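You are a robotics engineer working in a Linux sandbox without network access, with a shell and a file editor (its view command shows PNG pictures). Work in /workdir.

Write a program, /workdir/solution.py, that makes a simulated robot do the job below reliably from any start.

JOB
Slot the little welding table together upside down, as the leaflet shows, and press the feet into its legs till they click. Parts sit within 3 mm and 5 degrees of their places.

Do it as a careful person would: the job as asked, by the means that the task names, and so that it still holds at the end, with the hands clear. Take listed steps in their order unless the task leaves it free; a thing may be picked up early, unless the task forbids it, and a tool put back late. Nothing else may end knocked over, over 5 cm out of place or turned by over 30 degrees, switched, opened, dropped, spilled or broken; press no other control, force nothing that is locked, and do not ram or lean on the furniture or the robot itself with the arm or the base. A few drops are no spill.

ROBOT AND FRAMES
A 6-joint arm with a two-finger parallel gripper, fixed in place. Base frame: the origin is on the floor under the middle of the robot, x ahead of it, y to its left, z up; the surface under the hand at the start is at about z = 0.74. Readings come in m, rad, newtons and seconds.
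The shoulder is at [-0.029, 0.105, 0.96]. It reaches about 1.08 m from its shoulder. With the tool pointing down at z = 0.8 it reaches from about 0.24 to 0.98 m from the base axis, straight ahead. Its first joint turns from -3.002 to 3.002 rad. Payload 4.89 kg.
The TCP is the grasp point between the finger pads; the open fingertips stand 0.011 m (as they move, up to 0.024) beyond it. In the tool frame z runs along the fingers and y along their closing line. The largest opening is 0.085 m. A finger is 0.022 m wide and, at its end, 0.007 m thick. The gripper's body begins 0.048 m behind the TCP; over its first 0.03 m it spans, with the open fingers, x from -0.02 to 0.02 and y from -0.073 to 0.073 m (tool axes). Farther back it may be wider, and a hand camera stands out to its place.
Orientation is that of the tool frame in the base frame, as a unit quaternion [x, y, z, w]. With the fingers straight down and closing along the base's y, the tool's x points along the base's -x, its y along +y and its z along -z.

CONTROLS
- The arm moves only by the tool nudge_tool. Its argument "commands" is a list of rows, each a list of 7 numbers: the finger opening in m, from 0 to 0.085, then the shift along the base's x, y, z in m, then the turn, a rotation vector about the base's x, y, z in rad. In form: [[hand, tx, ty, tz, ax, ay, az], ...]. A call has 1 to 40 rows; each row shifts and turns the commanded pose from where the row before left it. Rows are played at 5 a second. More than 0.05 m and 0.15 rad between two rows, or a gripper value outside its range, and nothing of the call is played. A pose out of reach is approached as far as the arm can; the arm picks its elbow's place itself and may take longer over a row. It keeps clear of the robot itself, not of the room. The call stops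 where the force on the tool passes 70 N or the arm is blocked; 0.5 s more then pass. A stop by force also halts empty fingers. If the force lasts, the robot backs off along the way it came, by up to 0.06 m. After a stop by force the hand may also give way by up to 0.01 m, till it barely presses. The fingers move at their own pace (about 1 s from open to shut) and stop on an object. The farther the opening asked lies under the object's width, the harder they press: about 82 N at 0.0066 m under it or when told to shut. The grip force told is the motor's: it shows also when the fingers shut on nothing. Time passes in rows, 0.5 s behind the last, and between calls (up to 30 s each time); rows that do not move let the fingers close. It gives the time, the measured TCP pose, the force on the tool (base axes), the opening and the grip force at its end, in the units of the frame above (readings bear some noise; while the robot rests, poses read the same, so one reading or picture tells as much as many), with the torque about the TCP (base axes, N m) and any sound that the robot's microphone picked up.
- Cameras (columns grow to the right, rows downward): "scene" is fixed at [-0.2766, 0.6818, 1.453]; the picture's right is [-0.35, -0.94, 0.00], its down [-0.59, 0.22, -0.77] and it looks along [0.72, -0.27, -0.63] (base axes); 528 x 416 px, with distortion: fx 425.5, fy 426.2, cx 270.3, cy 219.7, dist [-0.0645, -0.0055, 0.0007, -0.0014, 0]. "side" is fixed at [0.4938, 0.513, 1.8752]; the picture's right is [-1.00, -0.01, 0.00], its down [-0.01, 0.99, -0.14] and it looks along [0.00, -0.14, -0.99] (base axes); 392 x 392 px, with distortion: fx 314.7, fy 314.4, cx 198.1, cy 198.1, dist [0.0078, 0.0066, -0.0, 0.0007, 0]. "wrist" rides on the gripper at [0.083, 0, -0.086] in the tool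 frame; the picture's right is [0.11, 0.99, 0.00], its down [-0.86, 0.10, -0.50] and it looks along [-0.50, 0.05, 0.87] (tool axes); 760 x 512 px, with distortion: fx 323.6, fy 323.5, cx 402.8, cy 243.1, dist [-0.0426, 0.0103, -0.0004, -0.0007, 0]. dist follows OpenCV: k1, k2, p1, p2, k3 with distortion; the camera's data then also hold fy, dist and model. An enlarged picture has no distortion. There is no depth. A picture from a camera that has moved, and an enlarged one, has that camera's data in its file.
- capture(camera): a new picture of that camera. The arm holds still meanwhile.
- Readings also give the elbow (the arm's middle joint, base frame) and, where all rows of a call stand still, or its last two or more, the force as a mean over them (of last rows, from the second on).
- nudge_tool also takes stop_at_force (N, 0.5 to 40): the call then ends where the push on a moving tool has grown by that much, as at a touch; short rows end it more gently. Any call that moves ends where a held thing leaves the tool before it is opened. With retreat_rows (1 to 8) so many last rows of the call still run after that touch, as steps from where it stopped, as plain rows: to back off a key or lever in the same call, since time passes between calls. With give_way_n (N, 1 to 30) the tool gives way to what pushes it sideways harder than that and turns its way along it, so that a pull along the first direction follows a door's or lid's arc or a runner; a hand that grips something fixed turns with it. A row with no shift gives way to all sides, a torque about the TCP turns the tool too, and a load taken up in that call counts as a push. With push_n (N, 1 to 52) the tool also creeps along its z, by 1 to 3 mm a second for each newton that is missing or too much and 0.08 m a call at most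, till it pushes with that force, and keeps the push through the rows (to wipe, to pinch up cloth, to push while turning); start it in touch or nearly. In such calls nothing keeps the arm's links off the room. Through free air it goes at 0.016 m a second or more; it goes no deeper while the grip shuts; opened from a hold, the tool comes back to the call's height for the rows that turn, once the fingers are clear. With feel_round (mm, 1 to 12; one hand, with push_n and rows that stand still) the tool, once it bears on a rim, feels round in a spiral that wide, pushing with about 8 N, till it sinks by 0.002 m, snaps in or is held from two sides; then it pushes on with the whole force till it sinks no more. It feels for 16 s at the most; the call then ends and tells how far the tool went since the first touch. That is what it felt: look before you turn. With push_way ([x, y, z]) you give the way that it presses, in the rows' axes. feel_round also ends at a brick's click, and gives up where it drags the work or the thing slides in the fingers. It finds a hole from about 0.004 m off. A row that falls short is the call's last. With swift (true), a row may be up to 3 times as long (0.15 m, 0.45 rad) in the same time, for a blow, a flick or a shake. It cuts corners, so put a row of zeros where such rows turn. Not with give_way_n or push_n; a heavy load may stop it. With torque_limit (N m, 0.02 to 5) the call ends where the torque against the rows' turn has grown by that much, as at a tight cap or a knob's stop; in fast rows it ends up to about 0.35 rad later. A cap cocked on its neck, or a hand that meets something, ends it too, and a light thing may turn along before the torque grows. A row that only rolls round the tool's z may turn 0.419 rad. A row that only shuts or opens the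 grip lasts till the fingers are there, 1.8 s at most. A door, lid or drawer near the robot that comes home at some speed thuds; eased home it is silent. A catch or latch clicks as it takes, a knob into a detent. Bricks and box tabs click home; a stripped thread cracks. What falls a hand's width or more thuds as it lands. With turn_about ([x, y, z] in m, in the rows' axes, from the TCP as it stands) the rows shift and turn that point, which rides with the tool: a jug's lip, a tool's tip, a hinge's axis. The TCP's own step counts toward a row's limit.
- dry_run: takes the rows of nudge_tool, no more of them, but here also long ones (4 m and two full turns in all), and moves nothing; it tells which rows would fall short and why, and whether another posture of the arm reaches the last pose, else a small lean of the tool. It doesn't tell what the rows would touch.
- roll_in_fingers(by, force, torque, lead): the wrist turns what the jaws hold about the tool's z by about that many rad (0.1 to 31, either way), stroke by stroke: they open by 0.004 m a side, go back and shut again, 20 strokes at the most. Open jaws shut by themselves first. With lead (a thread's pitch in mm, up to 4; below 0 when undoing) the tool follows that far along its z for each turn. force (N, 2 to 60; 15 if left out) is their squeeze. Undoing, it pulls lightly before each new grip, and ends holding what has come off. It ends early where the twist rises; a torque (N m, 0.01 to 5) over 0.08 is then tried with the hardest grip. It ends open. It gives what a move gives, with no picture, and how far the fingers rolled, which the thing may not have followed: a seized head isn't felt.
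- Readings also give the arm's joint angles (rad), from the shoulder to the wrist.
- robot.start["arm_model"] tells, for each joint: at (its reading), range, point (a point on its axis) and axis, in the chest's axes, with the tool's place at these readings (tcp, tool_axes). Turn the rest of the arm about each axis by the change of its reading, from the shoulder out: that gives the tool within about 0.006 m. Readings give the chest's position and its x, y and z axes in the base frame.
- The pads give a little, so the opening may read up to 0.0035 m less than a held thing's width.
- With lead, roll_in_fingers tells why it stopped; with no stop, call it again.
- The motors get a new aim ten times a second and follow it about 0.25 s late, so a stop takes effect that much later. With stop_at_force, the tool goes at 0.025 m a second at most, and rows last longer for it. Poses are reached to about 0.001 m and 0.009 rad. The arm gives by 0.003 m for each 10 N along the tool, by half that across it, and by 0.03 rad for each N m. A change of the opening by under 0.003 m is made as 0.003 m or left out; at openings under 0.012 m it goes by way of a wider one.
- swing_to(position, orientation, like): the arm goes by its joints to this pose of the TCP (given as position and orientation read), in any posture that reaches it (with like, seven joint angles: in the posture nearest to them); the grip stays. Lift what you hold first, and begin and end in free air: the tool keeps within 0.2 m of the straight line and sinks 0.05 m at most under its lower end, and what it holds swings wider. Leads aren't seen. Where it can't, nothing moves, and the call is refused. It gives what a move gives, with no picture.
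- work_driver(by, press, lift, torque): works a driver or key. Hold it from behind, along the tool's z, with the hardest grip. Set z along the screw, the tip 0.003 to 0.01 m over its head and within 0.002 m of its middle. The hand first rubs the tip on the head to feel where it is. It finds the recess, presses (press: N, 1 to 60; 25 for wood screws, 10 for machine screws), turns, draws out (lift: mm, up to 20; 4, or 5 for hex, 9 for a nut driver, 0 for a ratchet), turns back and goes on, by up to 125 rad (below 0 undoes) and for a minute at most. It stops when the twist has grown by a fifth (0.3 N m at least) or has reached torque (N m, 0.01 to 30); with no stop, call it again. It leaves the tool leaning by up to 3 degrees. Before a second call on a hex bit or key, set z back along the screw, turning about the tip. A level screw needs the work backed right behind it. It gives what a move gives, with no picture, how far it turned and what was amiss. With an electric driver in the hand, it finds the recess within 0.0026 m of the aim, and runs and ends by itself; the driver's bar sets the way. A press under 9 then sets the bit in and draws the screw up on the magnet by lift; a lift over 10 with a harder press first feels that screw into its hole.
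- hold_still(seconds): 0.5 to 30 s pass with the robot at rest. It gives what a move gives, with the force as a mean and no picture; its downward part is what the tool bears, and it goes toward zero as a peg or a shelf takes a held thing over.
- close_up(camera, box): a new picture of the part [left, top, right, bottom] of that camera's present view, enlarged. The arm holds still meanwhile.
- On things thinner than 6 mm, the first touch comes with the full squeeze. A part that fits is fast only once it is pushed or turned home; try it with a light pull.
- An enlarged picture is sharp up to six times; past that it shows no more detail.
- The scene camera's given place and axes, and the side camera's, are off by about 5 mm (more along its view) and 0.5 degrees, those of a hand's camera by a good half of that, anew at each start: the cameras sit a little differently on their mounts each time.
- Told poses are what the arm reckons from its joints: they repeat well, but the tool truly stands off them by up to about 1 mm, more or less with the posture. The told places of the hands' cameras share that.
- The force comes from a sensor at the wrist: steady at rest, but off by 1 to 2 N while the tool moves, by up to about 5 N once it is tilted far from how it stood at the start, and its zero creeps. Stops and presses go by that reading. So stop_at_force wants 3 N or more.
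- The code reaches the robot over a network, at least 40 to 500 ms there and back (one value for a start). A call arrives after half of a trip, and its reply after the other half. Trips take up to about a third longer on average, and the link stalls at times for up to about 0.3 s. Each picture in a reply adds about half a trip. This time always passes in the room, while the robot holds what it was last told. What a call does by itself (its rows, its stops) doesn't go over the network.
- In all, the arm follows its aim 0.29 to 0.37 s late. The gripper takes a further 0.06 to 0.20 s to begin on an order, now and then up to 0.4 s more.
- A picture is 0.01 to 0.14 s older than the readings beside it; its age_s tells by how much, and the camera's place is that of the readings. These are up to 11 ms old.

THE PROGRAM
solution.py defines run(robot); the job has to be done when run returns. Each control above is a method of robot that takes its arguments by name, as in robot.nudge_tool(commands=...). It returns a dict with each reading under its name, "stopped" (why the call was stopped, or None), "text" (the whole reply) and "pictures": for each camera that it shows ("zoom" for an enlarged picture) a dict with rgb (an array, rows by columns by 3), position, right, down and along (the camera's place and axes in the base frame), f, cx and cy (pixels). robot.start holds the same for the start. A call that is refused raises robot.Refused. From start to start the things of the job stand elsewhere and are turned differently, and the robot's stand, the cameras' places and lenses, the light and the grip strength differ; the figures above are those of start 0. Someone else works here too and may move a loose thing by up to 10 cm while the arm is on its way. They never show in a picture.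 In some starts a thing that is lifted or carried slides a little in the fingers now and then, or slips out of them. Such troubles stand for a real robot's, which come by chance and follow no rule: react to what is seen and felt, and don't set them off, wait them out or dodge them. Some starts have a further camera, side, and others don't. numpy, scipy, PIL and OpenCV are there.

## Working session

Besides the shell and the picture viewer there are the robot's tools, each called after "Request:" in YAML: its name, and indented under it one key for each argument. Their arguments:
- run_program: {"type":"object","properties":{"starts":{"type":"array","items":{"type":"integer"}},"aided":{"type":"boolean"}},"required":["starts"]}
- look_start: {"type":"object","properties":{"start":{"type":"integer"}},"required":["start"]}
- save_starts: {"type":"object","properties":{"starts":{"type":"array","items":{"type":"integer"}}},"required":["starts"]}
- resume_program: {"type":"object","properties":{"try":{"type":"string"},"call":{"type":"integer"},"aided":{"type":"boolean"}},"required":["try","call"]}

Start 0 reads:
clock: 0.0
position: [0.4167, 0.4773, 1.0123]
orientation: [0.0, 1.0, 0.001, 0.0]
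ft_force: [0.0, 0.0, 0.0]
ft_torque: [0.0, 0.0, 0.0]
grip_width: 0.0851
finger_force: 0.0
joint angles: [0.702, 0.253, 0.0, 1.621, 1.876, 1.571, 0.702]
elbow: [0.137, 0.0739, 1.371]
chest position: [0.0, 0.0002, 0.96]
chest axes: [[1.0, -0.0002, 0.0], [0.0002, 1.0, 0.0], [0.0, 0.0, 1.0]]
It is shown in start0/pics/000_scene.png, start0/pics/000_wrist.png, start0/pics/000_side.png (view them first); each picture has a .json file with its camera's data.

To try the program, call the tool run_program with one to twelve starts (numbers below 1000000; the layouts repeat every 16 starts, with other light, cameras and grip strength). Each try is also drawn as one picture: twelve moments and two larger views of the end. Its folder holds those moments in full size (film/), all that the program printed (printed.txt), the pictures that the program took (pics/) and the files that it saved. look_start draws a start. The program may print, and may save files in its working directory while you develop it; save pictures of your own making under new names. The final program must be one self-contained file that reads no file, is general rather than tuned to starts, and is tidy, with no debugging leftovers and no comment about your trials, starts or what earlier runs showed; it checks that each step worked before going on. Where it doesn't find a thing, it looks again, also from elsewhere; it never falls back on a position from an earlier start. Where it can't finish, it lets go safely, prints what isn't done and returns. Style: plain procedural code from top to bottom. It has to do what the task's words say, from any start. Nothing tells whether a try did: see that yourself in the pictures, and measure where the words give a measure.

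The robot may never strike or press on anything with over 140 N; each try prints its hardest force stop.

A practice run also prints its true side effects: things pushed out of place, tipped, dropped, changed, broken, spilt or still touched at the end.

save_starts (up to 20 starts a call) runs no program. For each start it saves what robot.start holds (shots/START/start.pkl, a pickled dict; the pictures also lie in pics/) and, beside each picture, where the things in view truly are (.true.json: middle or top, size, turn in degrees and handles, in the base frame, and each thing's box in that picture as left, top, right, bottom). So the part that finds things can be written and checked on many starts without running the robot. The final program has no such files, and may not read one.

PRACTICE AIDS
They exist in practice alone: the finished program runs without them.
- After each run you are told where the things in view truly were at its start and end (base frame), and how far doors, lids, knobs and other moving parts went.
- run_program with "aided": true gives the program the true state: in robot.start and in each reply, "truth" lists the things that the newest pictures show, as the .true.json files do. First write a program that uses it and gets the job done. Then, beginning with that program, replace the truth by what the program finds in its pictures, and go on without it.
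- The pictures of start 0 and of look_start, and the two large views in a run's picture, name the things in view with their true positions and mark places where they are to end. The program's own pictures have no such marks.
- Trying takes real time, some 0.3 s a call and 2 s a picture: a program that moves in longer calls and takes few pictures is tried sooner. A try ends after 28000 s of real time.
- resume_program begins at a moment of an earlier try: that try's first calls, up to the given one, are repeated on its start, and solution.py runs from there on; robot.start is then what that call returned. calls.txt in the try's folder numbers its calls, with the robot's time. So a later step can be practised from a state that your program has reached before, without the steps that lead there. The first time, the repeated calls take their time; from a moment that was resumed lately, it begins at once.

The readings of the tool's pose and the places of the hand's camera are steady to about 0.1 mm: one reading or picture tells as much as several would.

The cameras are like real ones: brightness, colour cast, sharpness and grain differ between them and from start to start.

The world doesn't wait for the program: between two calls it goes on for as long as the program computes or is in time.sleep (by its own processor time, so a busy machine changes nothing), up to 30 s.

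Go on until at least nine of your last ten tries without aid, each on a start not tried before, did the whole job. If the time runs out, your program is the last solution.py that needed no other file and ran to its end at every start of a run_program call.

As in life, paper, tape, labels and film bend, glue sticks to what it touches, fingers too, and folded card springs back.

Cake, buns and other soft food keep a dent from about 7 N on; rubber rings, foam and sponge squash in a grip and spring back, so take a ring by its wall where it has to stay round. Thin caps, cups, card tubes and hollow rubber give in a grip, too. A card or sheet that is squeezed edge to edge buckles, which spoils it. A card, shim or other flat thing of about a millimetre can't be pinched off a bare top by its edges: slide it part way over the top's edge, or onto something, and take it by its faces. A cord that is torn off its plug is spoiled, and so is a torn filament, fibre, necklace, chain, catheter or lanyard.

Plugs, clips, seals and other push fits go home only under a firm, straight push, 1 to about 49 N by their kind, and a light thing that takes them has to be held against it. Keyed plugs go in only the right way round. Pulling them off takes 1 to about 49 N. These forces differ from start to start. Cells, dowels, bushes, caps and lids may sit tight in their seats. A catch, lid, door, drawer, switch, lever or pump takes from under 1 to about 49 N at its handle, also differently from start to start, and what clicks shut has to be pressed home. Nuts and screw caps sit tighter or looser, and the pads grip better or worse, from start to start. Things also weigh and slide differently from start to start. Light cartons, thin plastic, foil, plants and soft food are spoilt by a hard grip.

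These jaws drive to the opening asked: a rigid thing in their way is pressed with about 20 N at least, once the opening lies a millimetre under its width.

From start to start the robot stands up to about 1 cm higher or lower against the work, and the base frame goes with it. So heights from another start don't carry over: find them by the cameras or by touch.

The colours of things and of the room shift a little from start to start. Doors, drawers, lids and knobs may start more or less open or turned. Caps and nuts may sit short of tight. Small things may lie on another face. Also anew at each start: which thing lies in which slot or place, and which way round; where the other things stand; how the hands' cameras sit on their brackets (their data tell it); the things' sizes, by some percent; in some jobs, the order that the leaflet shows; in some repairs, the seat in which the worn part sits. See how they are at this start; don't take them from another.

```bash
cd /workdir; ls -laR . | head -50; cat start0/pics/*.json; nproc; python3 -c "import cv2,scipy,numpy;print(cv2.__version__,scipy.__version__,numpy.__version__)"
```

```text
.:
total 16
drwxr-xr-x  4 agent agent 4096 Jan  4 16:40 .
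drwxr-xr-x 22 root  root  4096 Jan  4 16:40 ..
drwxr-xr-x  2 agent agent 4096 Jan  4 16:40 pics
drwxr-xr-x  3 agent agent 4096 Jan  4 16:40 start0

./pics:
total 8
drwxr-xr-x 2 agent agent 4096 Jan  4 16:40 .
drwxr-xr-x 4 agent agent 4096 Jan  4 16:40 ..

./start0:
total 12
drwxr-xr-x 3 agent agent 4096 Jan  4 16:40 .
drwxr-xr-x 4 agent agent 4096 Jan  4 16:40 ..
drwxr-xr-x 2 agent agent 4096 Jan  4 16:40 pics

./start0/pics:
total 1112
drwxr-xr-x 2 agent agent   4096 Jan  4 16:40 .
drwxr-xr-x 3 agent agent   4096 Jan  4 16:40 ..
-rw-r--r-- 1 agent agent    279 Jan  1  1970 000_scene.json
-rw-r--r-- 1 agent agent 322069 Jan  1  1970 000_scene.png
-rw-r--r-- 1 agent agent    272 Jan  1  1970 000_side.json
-rw-r--r-- 1 agent agent 256022 Jan  1  1970 000_side.png
-rw-r--r-- 1 agent agent    278 Jan  1  1970 000_wrist.json
-rw-r--r-- 1 agent agent 535491 Jan  1  1970 000_wrist.png
{"position": [-0.2766, 0.6818, 1.453], "right": [-0.3541, -0.9352, 0.0], "down": [-0.5926, 0.2244, -0.7736], "along": [0.7235, -0.2739, -0.6336], "f": 425.5, "cx": 270.3, "cy": 219.7, "fy": 426.2, "dist": [-0.0645, -0.0055, 0.0007, -0.0014, 0], "model": "radial", "age_s": 0.026}{"position": [0.4938, 0.513, 1.8752], "right": [-0.9999, -0.0146, 0.0], "down": [-0.0145, 0.9903, -0.1383], "along": [0.002, -0.1383, -0.9904], "f": 314.7, "cx": 198.1, "cy": 198.1, "fy": 314.4, "dist": [0.0078, 0.0066, -0.0, 0.0007, 0], "model": "radial", "age_s": 0.048}{"position": [0.3336, 0.4767, 1.0974], "right": [-0.1099, 0.9939, -0.0012], "down": [0.8604, 0.0957, 0.5007], "along": [0.4978, 0.054, -0.8657], "f": 323.6, "cx": 402.8, "cy": 243.1, "fy": 323.5, "dist": [-0.0426, 0.0103, -0.0004, -0.0007, 0], "model": "radial", "age_s": 0.041}2
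4.12.0 1.16.1 2.3.5
```

View /workdir/start0/pics/000_scene.png

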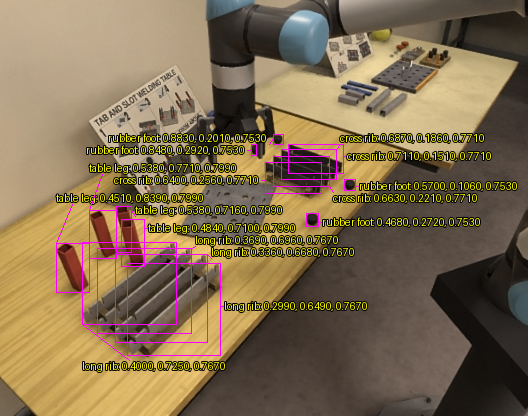

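View /workdir/start0/pics/000_wrist.png

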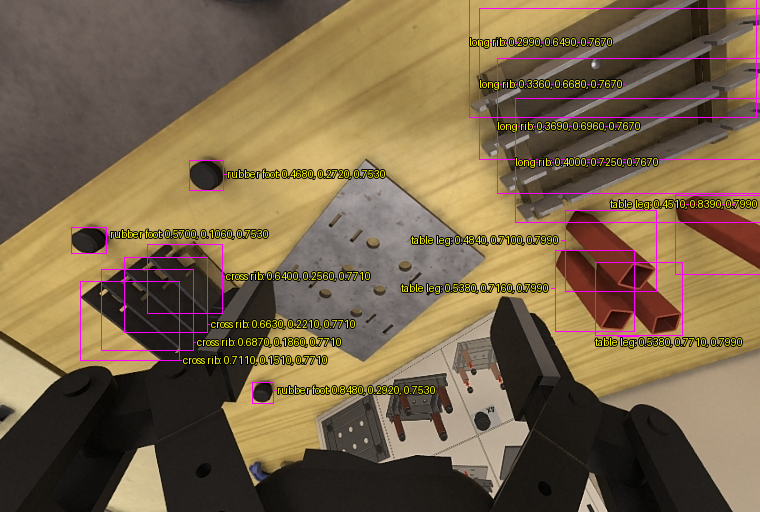

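View /workdir/start0/pics/000_side.png

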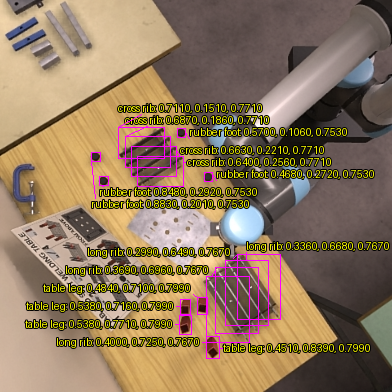

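Request:
save_starts:
  starts: [0,1,2,3,4,5,6,7,8,9,10,11,12,13,14,15]

```text
shots/0: start.pkl, pics/000_scene.true.json, pics/000_wrist.true.json, pics/000_side.true.json
shots/1: start.pkl, pics/000_scene.true.json, pics/000_wrist.true.json, pics/000_side.true.json
shots/2: start.pkl, pics/000_scene.true.json, pics/000_wrist.true.json, pics/000_side.true.json
shots/3: start.pkl, pics/000_scene.true.json, pics/000_wrist.true.json, pics/000_side.true.json
shots/4: start.pkl, pics/000_scene.true.json, pics/000_wrist.true.json, pics/000_side.true.json
shots/5: start.pkl, pics/000_scene.true.json, pics/000_wrist.true.json, pics/000_side.true.json
shots/6: start.pkl, pics/000_scene.true.json, pics/000_wrist.true.json, pics/000_side.true.json
shots/7: start.pkl, pics/000_scene.true.json, pics/000_wrist.true.json, pics/000_side.true.json
shots/8: start.pkl, pics/000_scene.true.json, pics/000_wrist.true.json, pics/000_side.true.json
shots/9: start.pkl, pics/000_scene.true.json, pics/000_wrist.true.json, pics/000_side.true.json
shots/10: start.pkl, pics/000_scene.true.json, pics/000_wrist.true.json, pics/000_side.true.json
shots/11: start.pkl, pics/000_scene.true.json, pics/000_wrist.true.json, pics/000_side.true.json
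shots/12: start.pkl, pics/000_scene.true.json, pics/000_wrist.true.json, pics/000_side.true.json
shots/13: start.pkl, pics/000_scene.true.json, pics/000_wrist.true.json, pics/000_side.true.json
shots/14: start.pkl, pics/000_scene.true.json, pics/000_wrist.true.json, pics/000_side.true.json
shots/15: start.pkl, pics/000_scene.true.json, pics/000_wrist.true.json, pics/000_side.true.json
```

```bash
cd /workdir; ls -R shots | head -40; cat shots/0/pics/*wrist.true.json; python3 -c "
import pickle
d=pickle.load(open('shots/0/start.pkl','rb'))
for k,v in d.items():
    if k!='pictures': print(k,v)
for k,v in d['pictures'].items(): print(k,{a:b for a,b in v.items() if a!='rgb'})
"
```

```text
shots:
0
1
10
11
12
13
14
15
2
3
4
5
6
7
8
9

shots/0:
pics
start.pkl

shots/0/pics:
000_scene.json
000_scene.png
000_scene.true.json
000_side.json
000_side.png
000_side.true.json
000_wrist.json
000_wrist.png
000_wrist.true.json

shots/1:
pics
start.pkl

shots/1/pics:
000_scene.json
000_scene.png
{"time_s": 0.0, "things": [{"name": "long rib", "centre": [0.299, 0.649, 0.767], "size": [0.249, 0.004, 0.042], "yaw": -56.0, "tilt": 0, "foot_top_z": [0.746, 0.788], "box": [469, -34, 756, 117]}, {"name": "cross rib", "centre": [0.64, 0.256, 0.771], "size": [0.004, 0.186, 0.034], "yaw": -56.0, "tilt": 0, "foot_top_z": [0.754, 0.788], "box": [147, 244, 222, 313]}, {"name": "table leg", "centre": [0.451, 0.839, 0.799], "size": [0.026, 0.026, 0.116], "yaw": -50.0, "tilt": 0, "foot_top_z": [0.74, 0.857], "box": [675, 195, 798, 274]}, {"name": "long rib", "centre": [0.336, 0.668, 0.767], "size": [0.249, 0.004, 0.042], "yaw": -56.0, "tilt": 0, "foot_top_z": [0.746, 0.788], "box": [479, 8, 775, 159]}, {"name": "cross rib", "centre": [0.663, 0.221, 0.771], "size": [0.004, 0.186, 0.034], "yaw": -56.0,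 "tilt": 0, "foot_top_z": [0.754, 0.788], "box": [124, 257, 207, 332]}, {"name": "table leg", "centre": [0.538, 0.771, 0.799], "size": [0.026, 0.026, 0.116], "yaw": -72.0, "tilt": 0, "foot_top_z": [0.74, 0.857], "box": [595, 262, 682, 335]}, {"name": "long rib", "centre": [0.369, 0.696, 0.767], "size": [0.249, 0.004, 0.042], "yaw": -56.0, "tilt": 0, "foot_top_z": [0.746, 0.788], "box": [497, 58, 778, 193]}, {"name": "cross rib", "centre": [0.687, 0.186, 0.771], "size": [0.004, 0.186, 0.034], "yaw": -56.0, "tilt": 0, "foot_top_z": [0.754, 0.788], "box": [101, 269, 193, 350]}, {"name": "table leg", "centre": [0.484, 0.71, 0.799], "size": [0.026, 0.026, 0.116], "yaw": -99.0, "tilt": 0, "foot_top_z": [0.74, 0.857], "box": [565, 210, 656, 291]}, {"name": "long rib", "centre": [0.4, 0.725, 0.767], "size": [0.249, 0.004, 0.042], "yaw": -56.0, "tilt": 0, "foot_top_z": [0.746, 0.788], "box": [515, 98, 783, 222]}, {"name": "cross rib", "centre": [0.711, 0.151, 0.771], "size": [0.004, 0.186, 0.034], "yaw": -56.0, "tilt": 0, "foot_top_z": [0.754, 0.788], "box": [80, 281, 179, 360]}, {"name": "table leg", "centre": [0.538, 0.716, 0.799], "size": [0.026, 0.026, 0.116], "yaw": -90.0, "tilt": 0, "foot_top_z": [0.74, 0.857], "box": [555, 250, 634, 331]}, {"name": "rubber foot", "centre": [0.57, 0.106, 0.753], "size": [0.031, 0.031, 0.024], "yaw": -139.0, "tilt": 0, "foot_top_z": [0.74, 0.765], "box": [71, 227, 106, 253]}, {"name": "rubber foot", "centre": [0.848, 0.292, 0.753], "size": [0.031, 0.031, 0.024], "yaw": -128.0, "tilt": 0, "foot_top_z": [0.74, 0.765], "box": [252, 382, 273, 403]}, {"name": "rubber foot", "centre": [0.468, 0.272, 0.753], "size": [0.031, 0.031, 0.024], "yaw": -39.0, "tilt": 0, "foot_top_z": [0.74, 0.765], "box": [189, 160, 223, 190]}, {"name": "rubber foot", "centre":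 [0.883, 0.201, 0.753], "size": [0.031, 0.031, 0.024], "yaw": -137.0, "tilt": 0, "foot_top_z": [0.74, 0.765]}]}stopped None
text clock: 0.0
position: [0.4167, 0.4773, 1.0123]
orientation: [0.0, 1.0, 0.001, 0.0]
ft_force: [0.0, 0.0, 0.0]
ft_torque: [0.0, 0.0, 0.0]
grip_width: 0.0851
finger_force: 0.0
joint angles: [0.702, 0.253, 0.0, 1.621, 1.876, 1.571, 0.702]
elbow: [0.137, 0.0739, 1.371]
chest position: [0.0, 0.0002, 0.96]
chest axes: [[1.0, -0.0002, 0.0], [0.0002, 1.0, 0.0], [0.0, 0.0, 1.0]]
clock 0.0
position [0.4167, 0.4773, 1.0123]
orientation [0.0, 1.0, 0.001, 0.0]
ft_force [0.0, 0.0, 0.0]
ft_torque [0.0, 0.0, 0.0]
grip_width 0.0851
finger_force 0.0
joint angles [0.702, 0.253, 0.0, 1.621, 1.876, 1.571, 0.702]
elbow [0.137, 0.0739, 1.371]
chest position [0.0, 0.0002, 0.96]
chest axes [[1.0, -0.0002, 0.0], [0.0002, 1.0, 0.0], [0.0, 0.0, 1.0]]
arm_model {'at': [0.70215, 0.2529, 0.0, 1.62176, 1.87588, 1.57045, 0.70197], 'range': [[-2.96706, 2.96706], [-1.65806, 1.95477], [0.0, 0.0], [0.03491, 2.86234], [-1.15192, 4.76475], [-2.96706, 2.96706], [-3.05433, 3.05433]], 'point': [[0.06, 0.0, 0.0], [-0.0291, 0.1054, 0.0], [-0.0291, 0.1054, 0.0], [0.1366, 0.074, 0.4115], [0.4222, 0.3156, 0.2942], [0.3402, 0.4125, 0.2942], [0.4166, 0.4772, 0.1943]], 'axis': [[0.0, 0.0, 1.0], [-0.6458, 0.7635, 0.0], [0.0, 0.0, 0.0], [-0.6458, 0.7635, 0.0], [0.6458, -0.7635, 0.0], [-0.7635, -0.6458, -0.0012], [0.0008, 0.001, -1.0]], 'slides': [False, False, False, False, False, False, False], 'tcp': [0.4167, 0.4774, 0.0523], 'tool_axes': [[-1.0, -0.0001, -0.0008], [-0.0001, 1.0, 0.001], [0.0008, 0.001, -1.0]]}
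scene {'position': array([-0.2766,  0.6818,  1.453 ]), 'right': array([-0.3541, -0.9352,  0.    ]), 'down': array([-0.5926,  0.2244, -0.7736]), 'along': array([ 0.7235, -0.2739, -0.6336]), 'f': 425.5, 'cx': 270.3, 'cy': 219.7, 'fy': 426.2, 'dist': array([-0.0645, -0.0055,  0.0007, -0.0014,  0.    ]), 'model': 'radial', 'age_s': 0.026}
wrist {'position': array([0.3336, 0.4767, 1.0974]), 'right': array([-0.1099,  0.9939, -0.0012]), 'down': array([0.8604, 0.0957, 0.5007]), 'along': array([ 0.4978,  0.054 , -0.8657]), 'f': 323.6, 'cx': 402.8, 'cy': 243.1, 'fy': 323.5, 'dist': array([-0.0426,  0.0103, -0.0004, -0.0007,  0.    ]), 'model': 'radial', 'age_s': 0.041}
side {'position': array([0.4938, 0.513 , 1.8752]), 'right': array([-0.9999, -0.0146,  0.    ]), 'down': array([-0.0145,  0.9903, -0.1383]), 'along': array([ 0.002 , -0.1383, -0.9904]), 'f': 314.7, 'cx': 198.1, 'cy': 198.1, 'fy': 314.4, 'dist': array([ 0.0078,  0.0066, -0.    ,  0.0007,  0.    ]), 'model': 'radial', 'age_s': 0.048}
```

```bash
cd /workdir; mkdir -p dev; cat > dev/summ.py <<'E'
import json,pickle,numpy as np,cv2
for s in range(16):
    d=pickle.load(open(f'shots/{s}/start.pkl','rb'))
    th={}
    for c in d['pictures']:
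        for t in json.load(open(f'shots/{s}/pics/000_{c}.true.json'))['things']:
            th[(t['name'],tuple(t['centre']))]=t
    print('START',s,d['position'],d['orientation'],list(d['pictures']),[ (v['rgb'].shape, round(v['f'])) for v in d['pictures'].values()])
    for k in sorted(th):
        t=th[k];print('   ',t['name'],t['centre'],t['size'],t['yaw'],t['tilt'],t['foot_top_z'], {a:b for a,b in t.items() if a not in('name','centre','size','yaw','tilt','foot_top_z','box')})
for c in ['scene','wrist','side']:
    ims=[cv2.imread(f'shots/{s}/pics/000_{c}.png') for s in range(16)]
    h,w=ims[0].shape[:2]
    ims=[cv2.resize(i,(500,int(500*h/w))) for i in ims]
    cv2.imwrite(f'dev/m_{c}.png',np.vstack([np.hstack(ims[i*4:i*4+4]) for i in range(4)]))
E
python3 dev/summ.py | head -90
```

```text
START 0 [0.4167, 0.4773, 1.0123] [0.0, 1.0, 0.001, 0.0] ['scene', 'wrist', 'side'] [((416, 528, 3), 426), ((512, 760, 3), 324), ((392, 392, 3), 315)]
    cross rib [0.64, 0.256, 0.771] [0.004, 0.186, 0.034] -56.0 0 [0.754, 0.788] {}
    cross rib [0.663, 0.221, 0.771] [0.004, 0.186, 0.034] -56.0 0 [0.754, 0.788] {}
    cross rib [0.687, 0.186, 0.771] [0.004, 0.186, 0.034] -56.0 0 [0.754, 0.788] {}
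    cross rib [0.711, 0.151, 0.771] [0.004, 0.186, 0.034] -56.0 0 [0.754, 0.788] {}
    long rib [0.299, 0.649, 0.767] [0.249, 0.004, 0.042] -56.0 0 [0.746, 0.788] {}
    long rib [0.336, 0.668, 0.767] [0.249, 0.004, 0.042] -56.0 0 [0.746, 0.788] {}
    long rib [0.369, 0.696, 0.767] [0.249, 0.004, 0.042] -56.0 0 [0.746, 0.788] {}
    long rib [0.4, 0.725, 0.767] [0.249, 0.004, 0.042] -56.0 0 [0.746, 0.788] {}
    rubber foot [0.468, 0.272, 0.753] [0.031, 0.031, 0.024] -39.0 0 [0.74, 0.765] {}
    rubber foot [0.57, 0.106, 0.753] [0.031, 0.031, 0.024] -139.0 0 [0.74, 0.765] {}
    rubber foot [0.848, 0.292, 0.753] [0.031, 0.031, 0.024] -128.0 0 [0.74, 0.765] {}
    rubber foot [0.883, 0.201, 0.753] [0.031, 0.031, 0.024] -137.0 0 [0.74, 0.765] {}
    table leg [0.451, 0.839, 0.799] [0.026, 0.026, 0.116] -50.0 0 [0.74, 0.857] {}
    table leg [0.484, 0.71, 0.799] [0.026, 0.026, 0.116] -99.0 0 [0.74, 0.857] {}
    table leg [0.538, 0.716, 0.799] [0.026, 0.026, 0.116] -90.0 0 [0.74, 0.857] {}
    table leg [0.538, 0.771, 0.799] [0.026, 0.026, 0.116] -72.0 0 [0.74, 0.857] {}
START 1 [0.4212, 0.4538, 1.0451] [0.001, 1.0, 0.0, 0.0] ['scene', 'wrist', 'side'] [((416, 528, 3), 517), ((512, 760, 3), 350), ((392, 392, 3), 329)]
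    cross rib [0.616, 0.21, 0.764] [0.004, 0.188, 0.034] -55.0 0 [0.747, 0.781] {}
    cross rib [0.64, 0.175, 0.764] [0.004, 0.188, 0.034] -55.0 0 [0.747, 0.781] {}
    cross rib [0.664, 0.14, 0.764] [0.004, 0.188, 0.034] -55.0 0 [0.747, 0.781] {}
    cross rib [0.688, 0.105, 0.764] [0.004, 0.188, 0.034] -55.0 0 [0.747, 0.781] {}
    long rib [0.27, 0.598, 0.76] [0.252, 0.004, 0.042] -55.0 0 [0.739, 0.781] {}
    long rib [0.305, 0.623, 0.76] [0.252, 0.004, 0.042] -55.0 0 [0.739, 0.781] {}
    long rib [0.34, 0.647, 0.76] [0.252, 0.004, 0.042] -55.0 0 [0.739, 0.781] {}
    long rib [0.375, 0.671, 0.76] [0.252, 0.004, 0.042] -55.0 0 [0.739, 0.781] {}
    rubber foot [0.482, 0.121, 0.745] [0.031, 0.031, 0.025] -173.0 0 [0.733, 0.758] {}
    rubber foot [0.714, 0.312, 0.745] [0.031, 0.031, 0.025] 83.0 0 [0.733, 0.758] {}
    rubber foot [0.82, 0.035, 0.745] [0.031, 0.031, 0.025] 169.0 0 [0.733, 0.758] {}
    rubber foot [0.831, 0.131, 0.745] [0.031, 0.031, 0.025] 149.0 0 [0.733, 0.758] {}
    table leg [0.438, 0.809, 0.792] [0.027, 0.027, 0.117] -50.0 0 [0.733, 0.851] {}
    table leg [0.455, 0.711, 0.792] [0.027, 0.027, 0.117] -61.0 0 [0.733, 0.851] {}
    table leg [0.487, 0.602, 0.792] [0.027, 0.027, 0.117] -25.0 0 [0.733, 0.851] {}
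    table leg [0.555, 0.648, 0.792] [0.027, 0.027, 0.117] -36.0 0 [0.733, 0.851] {}
START 2 [-0.1218, 0.4906, 0.9833] [0.0, 1.0, -0.001, 0.0] ['scene', 'wrist', 'side'] [((416, 528, 3), 527), ((512, 760, 3), 310), ((392, 392, 3), 408)]
    cross rib [0.592, 0.373, 0.762] [0.004, 0.19, 0.035] -47.0 0 [0.744, 0.779] {}
    cross rib [0.621, 0.341, 0.762] [0.004, 0.19, 0.035] -47.0 0 [0.744, 0.779] {}
    cross rib [0.65, 0.309, 0.762] [0.004, 0.19, 0.035] -47.0 0 [0.744, 0.779] {}
    cross rib [0.68, 0.278, 0.762] [0.004, 0.19, 0.035] -47.0 0 [0.744, 0.779] {}
    long rib [0.196, 0.709, 0.758] [0.255, 0.004, 0.043] -47.0 0 [0.736, 0.779] {}
    long rib [0.228, 0.738, 0.758] [0.255, 0.004, 0.043] -47.0 0 [0.736, 0.779] {}
    long rib [0.26, 0.768, 0.758] [0.255, 0.004, 0.043] -47.0 0 [0.736, 0.779] {}
    long rib [0.292, 0.797, 0.758] [0.255, 0.004, 0.043] -47.0 0 [0.736, 0.779] {}
    rubber foot [0.42, 0.421, 0.743] [0.031, 0.031, 0.025] 118.0 0 [0.73, 0.755] {}
    rubber foot [0.465, 0.322, 0.743] [0.031, 0.031, 0.025] 35.0 0 [0.73, 0.755] {}
    rubber foot [0.702, 0.448, 0.743] [0.031, 0.031, 0.025] -92.0 0 [0.73, 0.755] {}
    rubber foot [0.819, 0.414, 0.743] [0.031, 0.031, 0.025] 174.0 0 [0.73, 0.755] {}
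    table leg [0.246, 0.914, 0.79] [0.027, 0.027, 0.119] -56.0 0 [0.73, 0.849] {}
    table leg [0.382, 0.849, 0.79] [0.027, 0.027, 0.119] -46.0 0 [0.73, 0.849] {}
    table leg [0.4, 0.917, 0.79] [0.027, 0.027, 0.119] -9.0 0 [0.73, 0.849] {}
    table leg [0.426, 0.762, 0.79] [0.027, 0.027, 0.119] -58.0 0 [0.73, 0.849] {}
START 3 [0.3792, 0.3654, 1.0809] [-0.001, 1.0, 0.0, -0.001] ['scene', 'wrist', 'side'] [((416, 528, 3), 420), ((512, 760, 3), 315), ((392, 392, 3), 527)]
    cross rib [0.763, 0.313, 0.78] [0.004, 0.184, 0.034] -50.0 0 [0.763, 0.797] {}
    cross rib [0.79, 0.281, 0.78] [0.004, 0.184, 0.034] -50.0 0 [0.763, 0.797] {}
    cross rib [0.817, 0.249, 0.78] [0.004, 0.184, 0.034] -50.0 0 [0.763, 0.797] {}
    cross rib [0.844, 0.217, 0.78] [0.004, 0.184, 0.034] -50.0 0 [0.763, 0.797] {}
    long rib [0.384, 0.67, 0.776] [0.247, 0.004, 0.041] -50.0 0 [0.755, 0.797] {}
    long rib [0.416, 0.697, 0.776] [0.247, 0.004, 0.041] -50.0 0 [0.755, 0.797] {}
    long rib [0.448, 0.724, 0.776] [0.247, 0.004, 0.041] -50.0 0 [0.755, 0.797] {}
    long rib [0.48, 0.751, 0.776] [0.247, 0.004, 0.041] -50.0 0 [0.755, 0.797] {}
    rubber foot [0.571, 0.334, 0.761] [0.03, 0.03, 0.024] -73.0 0 [0.749, 0.773] {}
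    rubber foot [0.832, 0.1, 0.761] [0.03, 0.03, 0.024] -52.0 0 [0.749, 0.773] {}
    rubber foot [0.864, 0.419, 0.761] [0.03, 0.03, 0.024] -75.0 0 [0.749, 0.773] {}
    rubber foot [0.87, 0.175, 0.761] [0.03, 0.03, 0.024] 162.0 0 [0.749, 0.773] {}
    table leg [0.561, 0.885, 0.807] [0.026, 0.026, 0.115] -32.0 0 [0.749, 0.865] {}
    table leg [0.576, 0.789, 0.807] [0.026, 0.026, 0.115] -54.0 0 [0.749, 0.865] {}
    table leg [0.599, 0.667, 0.807] [0.026, 0.026, 0.115] -48.0 0 [0.749, 0.865] {}
    table leg [0.637, 0.818, 0.807] [0.026, 0.026, 0.115] -54.0 0 [0.749, 0.865] {}
START 4 [-0.0721, 0.4806, 1.0453] [-0.001, 1.0, 0.0, 0.0] ['scene', 'wrist', 'side'] [((416, 528, 3), 385), ((512, 760, 3), 334), ((392, 392, 3), 473)]
    cross rib [0.596, 0.391, 0.777] [0.004, 0.173, 0.032] -47.0 0 [0.762, 0.793] {}
    cross rib [0.623, 0.362, 0.777] [0.004, 0.173, 0.032] -47.0 0 [0.762, 0.793] {}
    cross rib [0.65, 0.334, 0.777] [0.004, 0.173, 0.032] -47.0 0 [0.762, 0.793] {}
    cross rib [0.677, 0.305, 0.777] [0.004, 0.173, 0.032] -47.0 0 [0.762, 0.793] {}
    long rib [0.196, 0.73, 0.774] [0.233, 0.004, 0.039] -47.0 0 [0.754, 0.793] {}
    long rib [0.225, 0.757, 0.774] [0.233, 0.004, 0.039] -47.0 0 [0.754, 0.793] {}
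    long rib [0.254, 0.784, 0.774] [0.233, 0.004, 0.039] -47.0 0 [0.754, 0.793] {}
    long rib [0.282, 0.811, 0.774] [0.233, 0.004, 0.039] -47.0 0 [0.754, 0.793] {}
    rubber foot [0.46, 0.381, 0.76] [0.029, 0.029, 0.023] -51.0 0 [0.749, 0.772] {}
    rubber foot [0.615, 0.455, 0.76] [0.029, 0.029, 0.023] 96.0 0 [0.749, 0.772] {}
    rubber foot [0.667, 0.602, 0.76] [0.029, 0.029, 0.023] -115.0 0 [0.749, 0.772] {}
    rubber foot [0.824, 0.341, 0.76] [0.029, 0.029, 0.023] -166.0 0 [0.749, 0.772] {}
    table leg [0.223, 0.927, 0.803] [0.025, 0.025, 0.108] -57.0 0 [0.749, 0.857] {}
    table leg [0.335, 0.82, 0.803] [0.025, 0.025, 0.108] -51.0 0 [0.749, 0.857] {}
    table leg [0.473, 0.929, 0.803] [0.025, 0.025, 0.108] -49.0 0 [0.749, 0.857] {}
    table leg [0.53, 0.745, 0.803] [0.025, 0.025, 0.108] -32.0 0 [0.749, 0.857] {}
START 5 [0.5252, 0.1961, 0.9881] [0.0, 1.0, 0.0, 0.0] ['scene', 'wrist', 'side'] [((416, 528, 3), 467), ((512, 760, 3), 287), ((392, 392, 3), 500)]
    cross rib [0.509, 0.394, 0.763] [0.004, 0.177, 0.032] -40.0 0 [0.747, 0.78] {}
    cross rib [0.54, 0.368, 0.763] [0.004, 0.177, 0.032] -40.0 0 [0.747, 0.78] {}
    cross rib [0.571, 0.342, 0.763] [0.004, 0.177, 0.032] -40.0 0 [0.747, 0.78] {}
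    cross rib [0.602, 0.317, 0.763] [0.004, 0.177, 0.032] -40.0 0 [0.747, 0.78] {}Traceback (most recent call last):
  File "/workdir/dev/summ.py", line 8, in <module>
    print('START',s,d['position'],d['orientation'],list(d['pictures']),[ (v['rgb'].shape, round(v['f'])) for v in d['pictures'].values()])
    ~~~~~^^^^^^^^^^^^^^^^^^^^^^^^^^^^^^^^^^^^^^^^^^^^^^^^^^^^^^^^^^^^^^^^^^^^^^^^^^^^^^^^^^^^^^^^^^^^^^^^^^^^^^^^^^^^^^^^^^^^^^^^^^^^^^^^^
BrokenPipeError: [Errno 32] Broken pipe
```

View /workdir/dev/m_scene.png

```text
The path /workdir/dev/m_scene.png does not exist. Please provide a valid path.
```

View /workdir/dev/m_wrist.png

```text
The path /workdir/dev/m_wrist.png does not exist. Please provide a valid path.
```

```bash
cd /workdir; python3 dev/summ.py > dev/summ.txt; grep START dev/summ.txt; cat > dev/plot.py <<'E'
import json,pickle,numpy as np,cv2
tiles=[]
for s in range(16):
    d=pickle.load(open(f'shots/{s}/start.pkl','rb'))
    th={}
    for c in d['pictures']:
        for t in json.load(open(f'shots/{s}/pics/000_{c}.true.json'))['things']:
            th[(t['name'],tuple(t['centre']))]=t
    im=np.full((450,450,3),255,np.uint8)
    P=lambda p:(int(90+p[0]*320),int(390-p[1]*320))
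    cv2.circle(im,P((0,0)),int(.98*320),(200,200,200));cv2.circle(im,P((0,0)),4,(0,0,0));cv2.circle(im,P(d['position']),4,(0,200,0))
    cv2.circle(im,P(d['pictures']['scene']['position']),4,(200,0,0),-1);cv2.circle(im,P(d['pictures']['side']['position']),4,(200,0,200),-1)
    for t in th.values():
        a=np.radians(t['yaw']);R=np.array([[np.cos(a),-np.sin(a)],[np.sin(a),np.cos(a)]])
        q=[P(np.array(t['centre'][:2])+R@(np.array(t['size'][:2])/2*k)) for k in([1,1],[1,-1],[-1,-1],[-1,1])]
        cv2.polylines(im,[np.array(q)],True,(0,0,255) if 'leg' in t['name'] else (0,0,0))
    cv2.putText(im,f'{s} n={len(th)}',(5,20),0,.6,(0,0,0))
    print(s,max(np.hypot(*t['centre'][:2]) for t in th.values()),[t['size'] for t in th.values() if t['name']=='long rib'][0],min(t['foot_top_z'][0] for t in th.values()), set(t['tilt'] for t in th.values()))
    cv2.rectangle(im,(0,0),(449,449),(0,0,0))
    tiles.append(im)
cv2.imwrite('dev/m_lay.png',np.vstack([np.hstack(tiles[i*4:i*4+4]) for i in range(4)]))
E
python3 dev/plot.py
```

```text
START 0 [0.4167, 0.4773, 1.0123] [0.0, 1.0, 0.001, 0.0] ['scene', 'wrist', 'side'] [((416, 528, 3), 426), ((512, 760, 3), 324), ((392, 392, 3), 315)]
START 1 [0.4212, 0.4538, 1.0451] [0.001, 1.0, 0.0, 0.0] ['scene', 'wrist', 'side'] [((416, 528, 3), 517), ((512, 760, 3), 350), ((392, 392, 3), 329)]
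START 2 [-0.1218, 0.4906, 0.9833] [0.0, 1.0, -0.001, 0.0] ['scene', 'wrist', 'side'] [((416, 528, 3), 527), ((512, 760, 3), 310), ((392, 392, 3), 408)]
START 3 [0.3792, 0.3654, 1.0809] [-0.001, 1.0, 0.0, -0.001] ['scene', 'wrist', 'side'] [((416, 528, 3), 420), ((512, 760, 3), 315), ((392, 392, 3), 527)]
START 4 [-0.0721, 0.4806, 1.0453] [-0.001, 1.0, 0.0, 0.0] ['scene', 'wrist', 'side'] [((416, 528, 3), 385), ((512, 760, 3), 334), ((392, 392, 3), 473)]
START 5 [0.5252, 0.1961, 0.9881] [0.0, 1.0, 0.0, 0.0] ['scene', 'wrist', 'side'] [((416, 528, 3), 467), ((512, 760, 3), 287), ((392, 392, 3), 500)]
START 6 [0.5425, 0.2143, 0.9788] [0.0, 1.0, -0.001, 0.001] ['scene', 'wrist', 'side'] [((416, 528, 3), 404), ((512, 760, 3), 301), ((392, 392, 3), 344)]
START 7 [0.0432, 0.5267, 1.0336] [0.0, 1.0, -0.001, 0.0] ['scene', 'wrist', 'side'] [((416, 528, 3), 399), ((512, 760, 3), 284), ((392, 392, 3), 357)]
START 8 [-0.0608, 0.5815, 1.001] [0.0, 1.0, 0.0, 0.0] ['scene', 'wrist', 'side'] [((416, 528, 3), 505), ((512, 760, 3), 266), ((392, 392, 3), 452)]
START 9 [0.3073, 0.4021, 1.0176] [0.0, 1.0, -0.001, 0.0] ['scene', 'wrist', 'side'] [((416, 528, 3), 432), ((512, 760, 3), 260), ((392, 392, 3), 545)]
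START 10 [0.0994, 0.4701, 1.0594] [0.0, 1.0, 0.0, 0.0] ['scene', 'wrist', 'side'] [((416, 528, 3), 394), ((512, 760, 3), 262), ((392, 392, 3), 473)]
START 11 [0.5855, 0.0984, 1.0479] [0.0, 1.0, 0.0, 0.0] ['scene', 'wrist', 'side'] [((416, 528, 3), 486), ((512, 760, 3), 321), ((392, 392, 3), 308)]
START 12 [0.3182, 0.4794, 1.0213] [0.0, 1.0, -0.001, 0.0] ['scene', 'wrist', 'side'] [((416, 528, 3), 376), ((512, 760, 3), 324), ((392, 392, 3), 371)]
START 13 [0.4143, 0.3905, 1.0786] [0.0, 1.0, 0.0, 0.001] ['scene', 'wrist', 'side'] [((416, 528, 3), 426), ((512, 760, 3), 296), ((392, 392, 3), 450)]
START 14 [0.2629, 0.3854, 0.9921] [-0.001, 1.0, 0.0, 0.0] ['scene', 'wrist', 'side'] [((416, 528, 3), 391), ((512, 760, 3), 353), ((392, 392, 3), 394)]
START 15 [0.5258, 0.1943, 1.0508] [0.0, 1.0, 0.0, 0.001] ['scene', 'wrist', 'side'] [((416, 528, 3), 496), ((512, 760, 3), 262), ((392, 392, 3), 389)]
0 0.952534513810392 [0.249, 0.004, 0.042] 0.74 {0}
1 0.9199592382274336 [0.252, 0.004, 0.042] 0.733 {0}
2 1.0004444012537628 [0.255, 0.004, 0.043] 0.73 {0}
3 1.0478291845525205 [0.247, 0.004, 0.041] 0.749 {0}
4 1.0424826137638938 [0.233, 0.004, 0.039] 0.749 {0}
5 0.9718075941255038 [0.238, 0.004, 0.04] 0.734 {0}
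6 0.964745044040134 [0.245, 0.004, 0.041] 0.736 {0}
7 1.007196604442251 [0.22, 0.004, 0.037] 0.75 {0}
8 0.9613995007279752 [0.232, 0.004, 0.039] 0.746 {0}
9 1.032630137077163 [0.218, 0.004, 0.036] 0.735 {0}
10 1.0851069071755095 [0.249, 0.004, 0.042] 0.736 {0}
11 1.0128301930728565 [0.237, 0.004, 0.04] 0.733 {0}
12 0.9181067476061812 [0.223, 0.004, 0.037] 0.739 {0}
13 0.9246923812814725 [0.243, 0.004, 0.041] 0.744 {0}
14 1.0242153093954414 [0.227, 0.004, 0.038] 0.743 {0}
15 0.901062151019562 [0.246, 0.004, 0.041] 0.738 {0}
```

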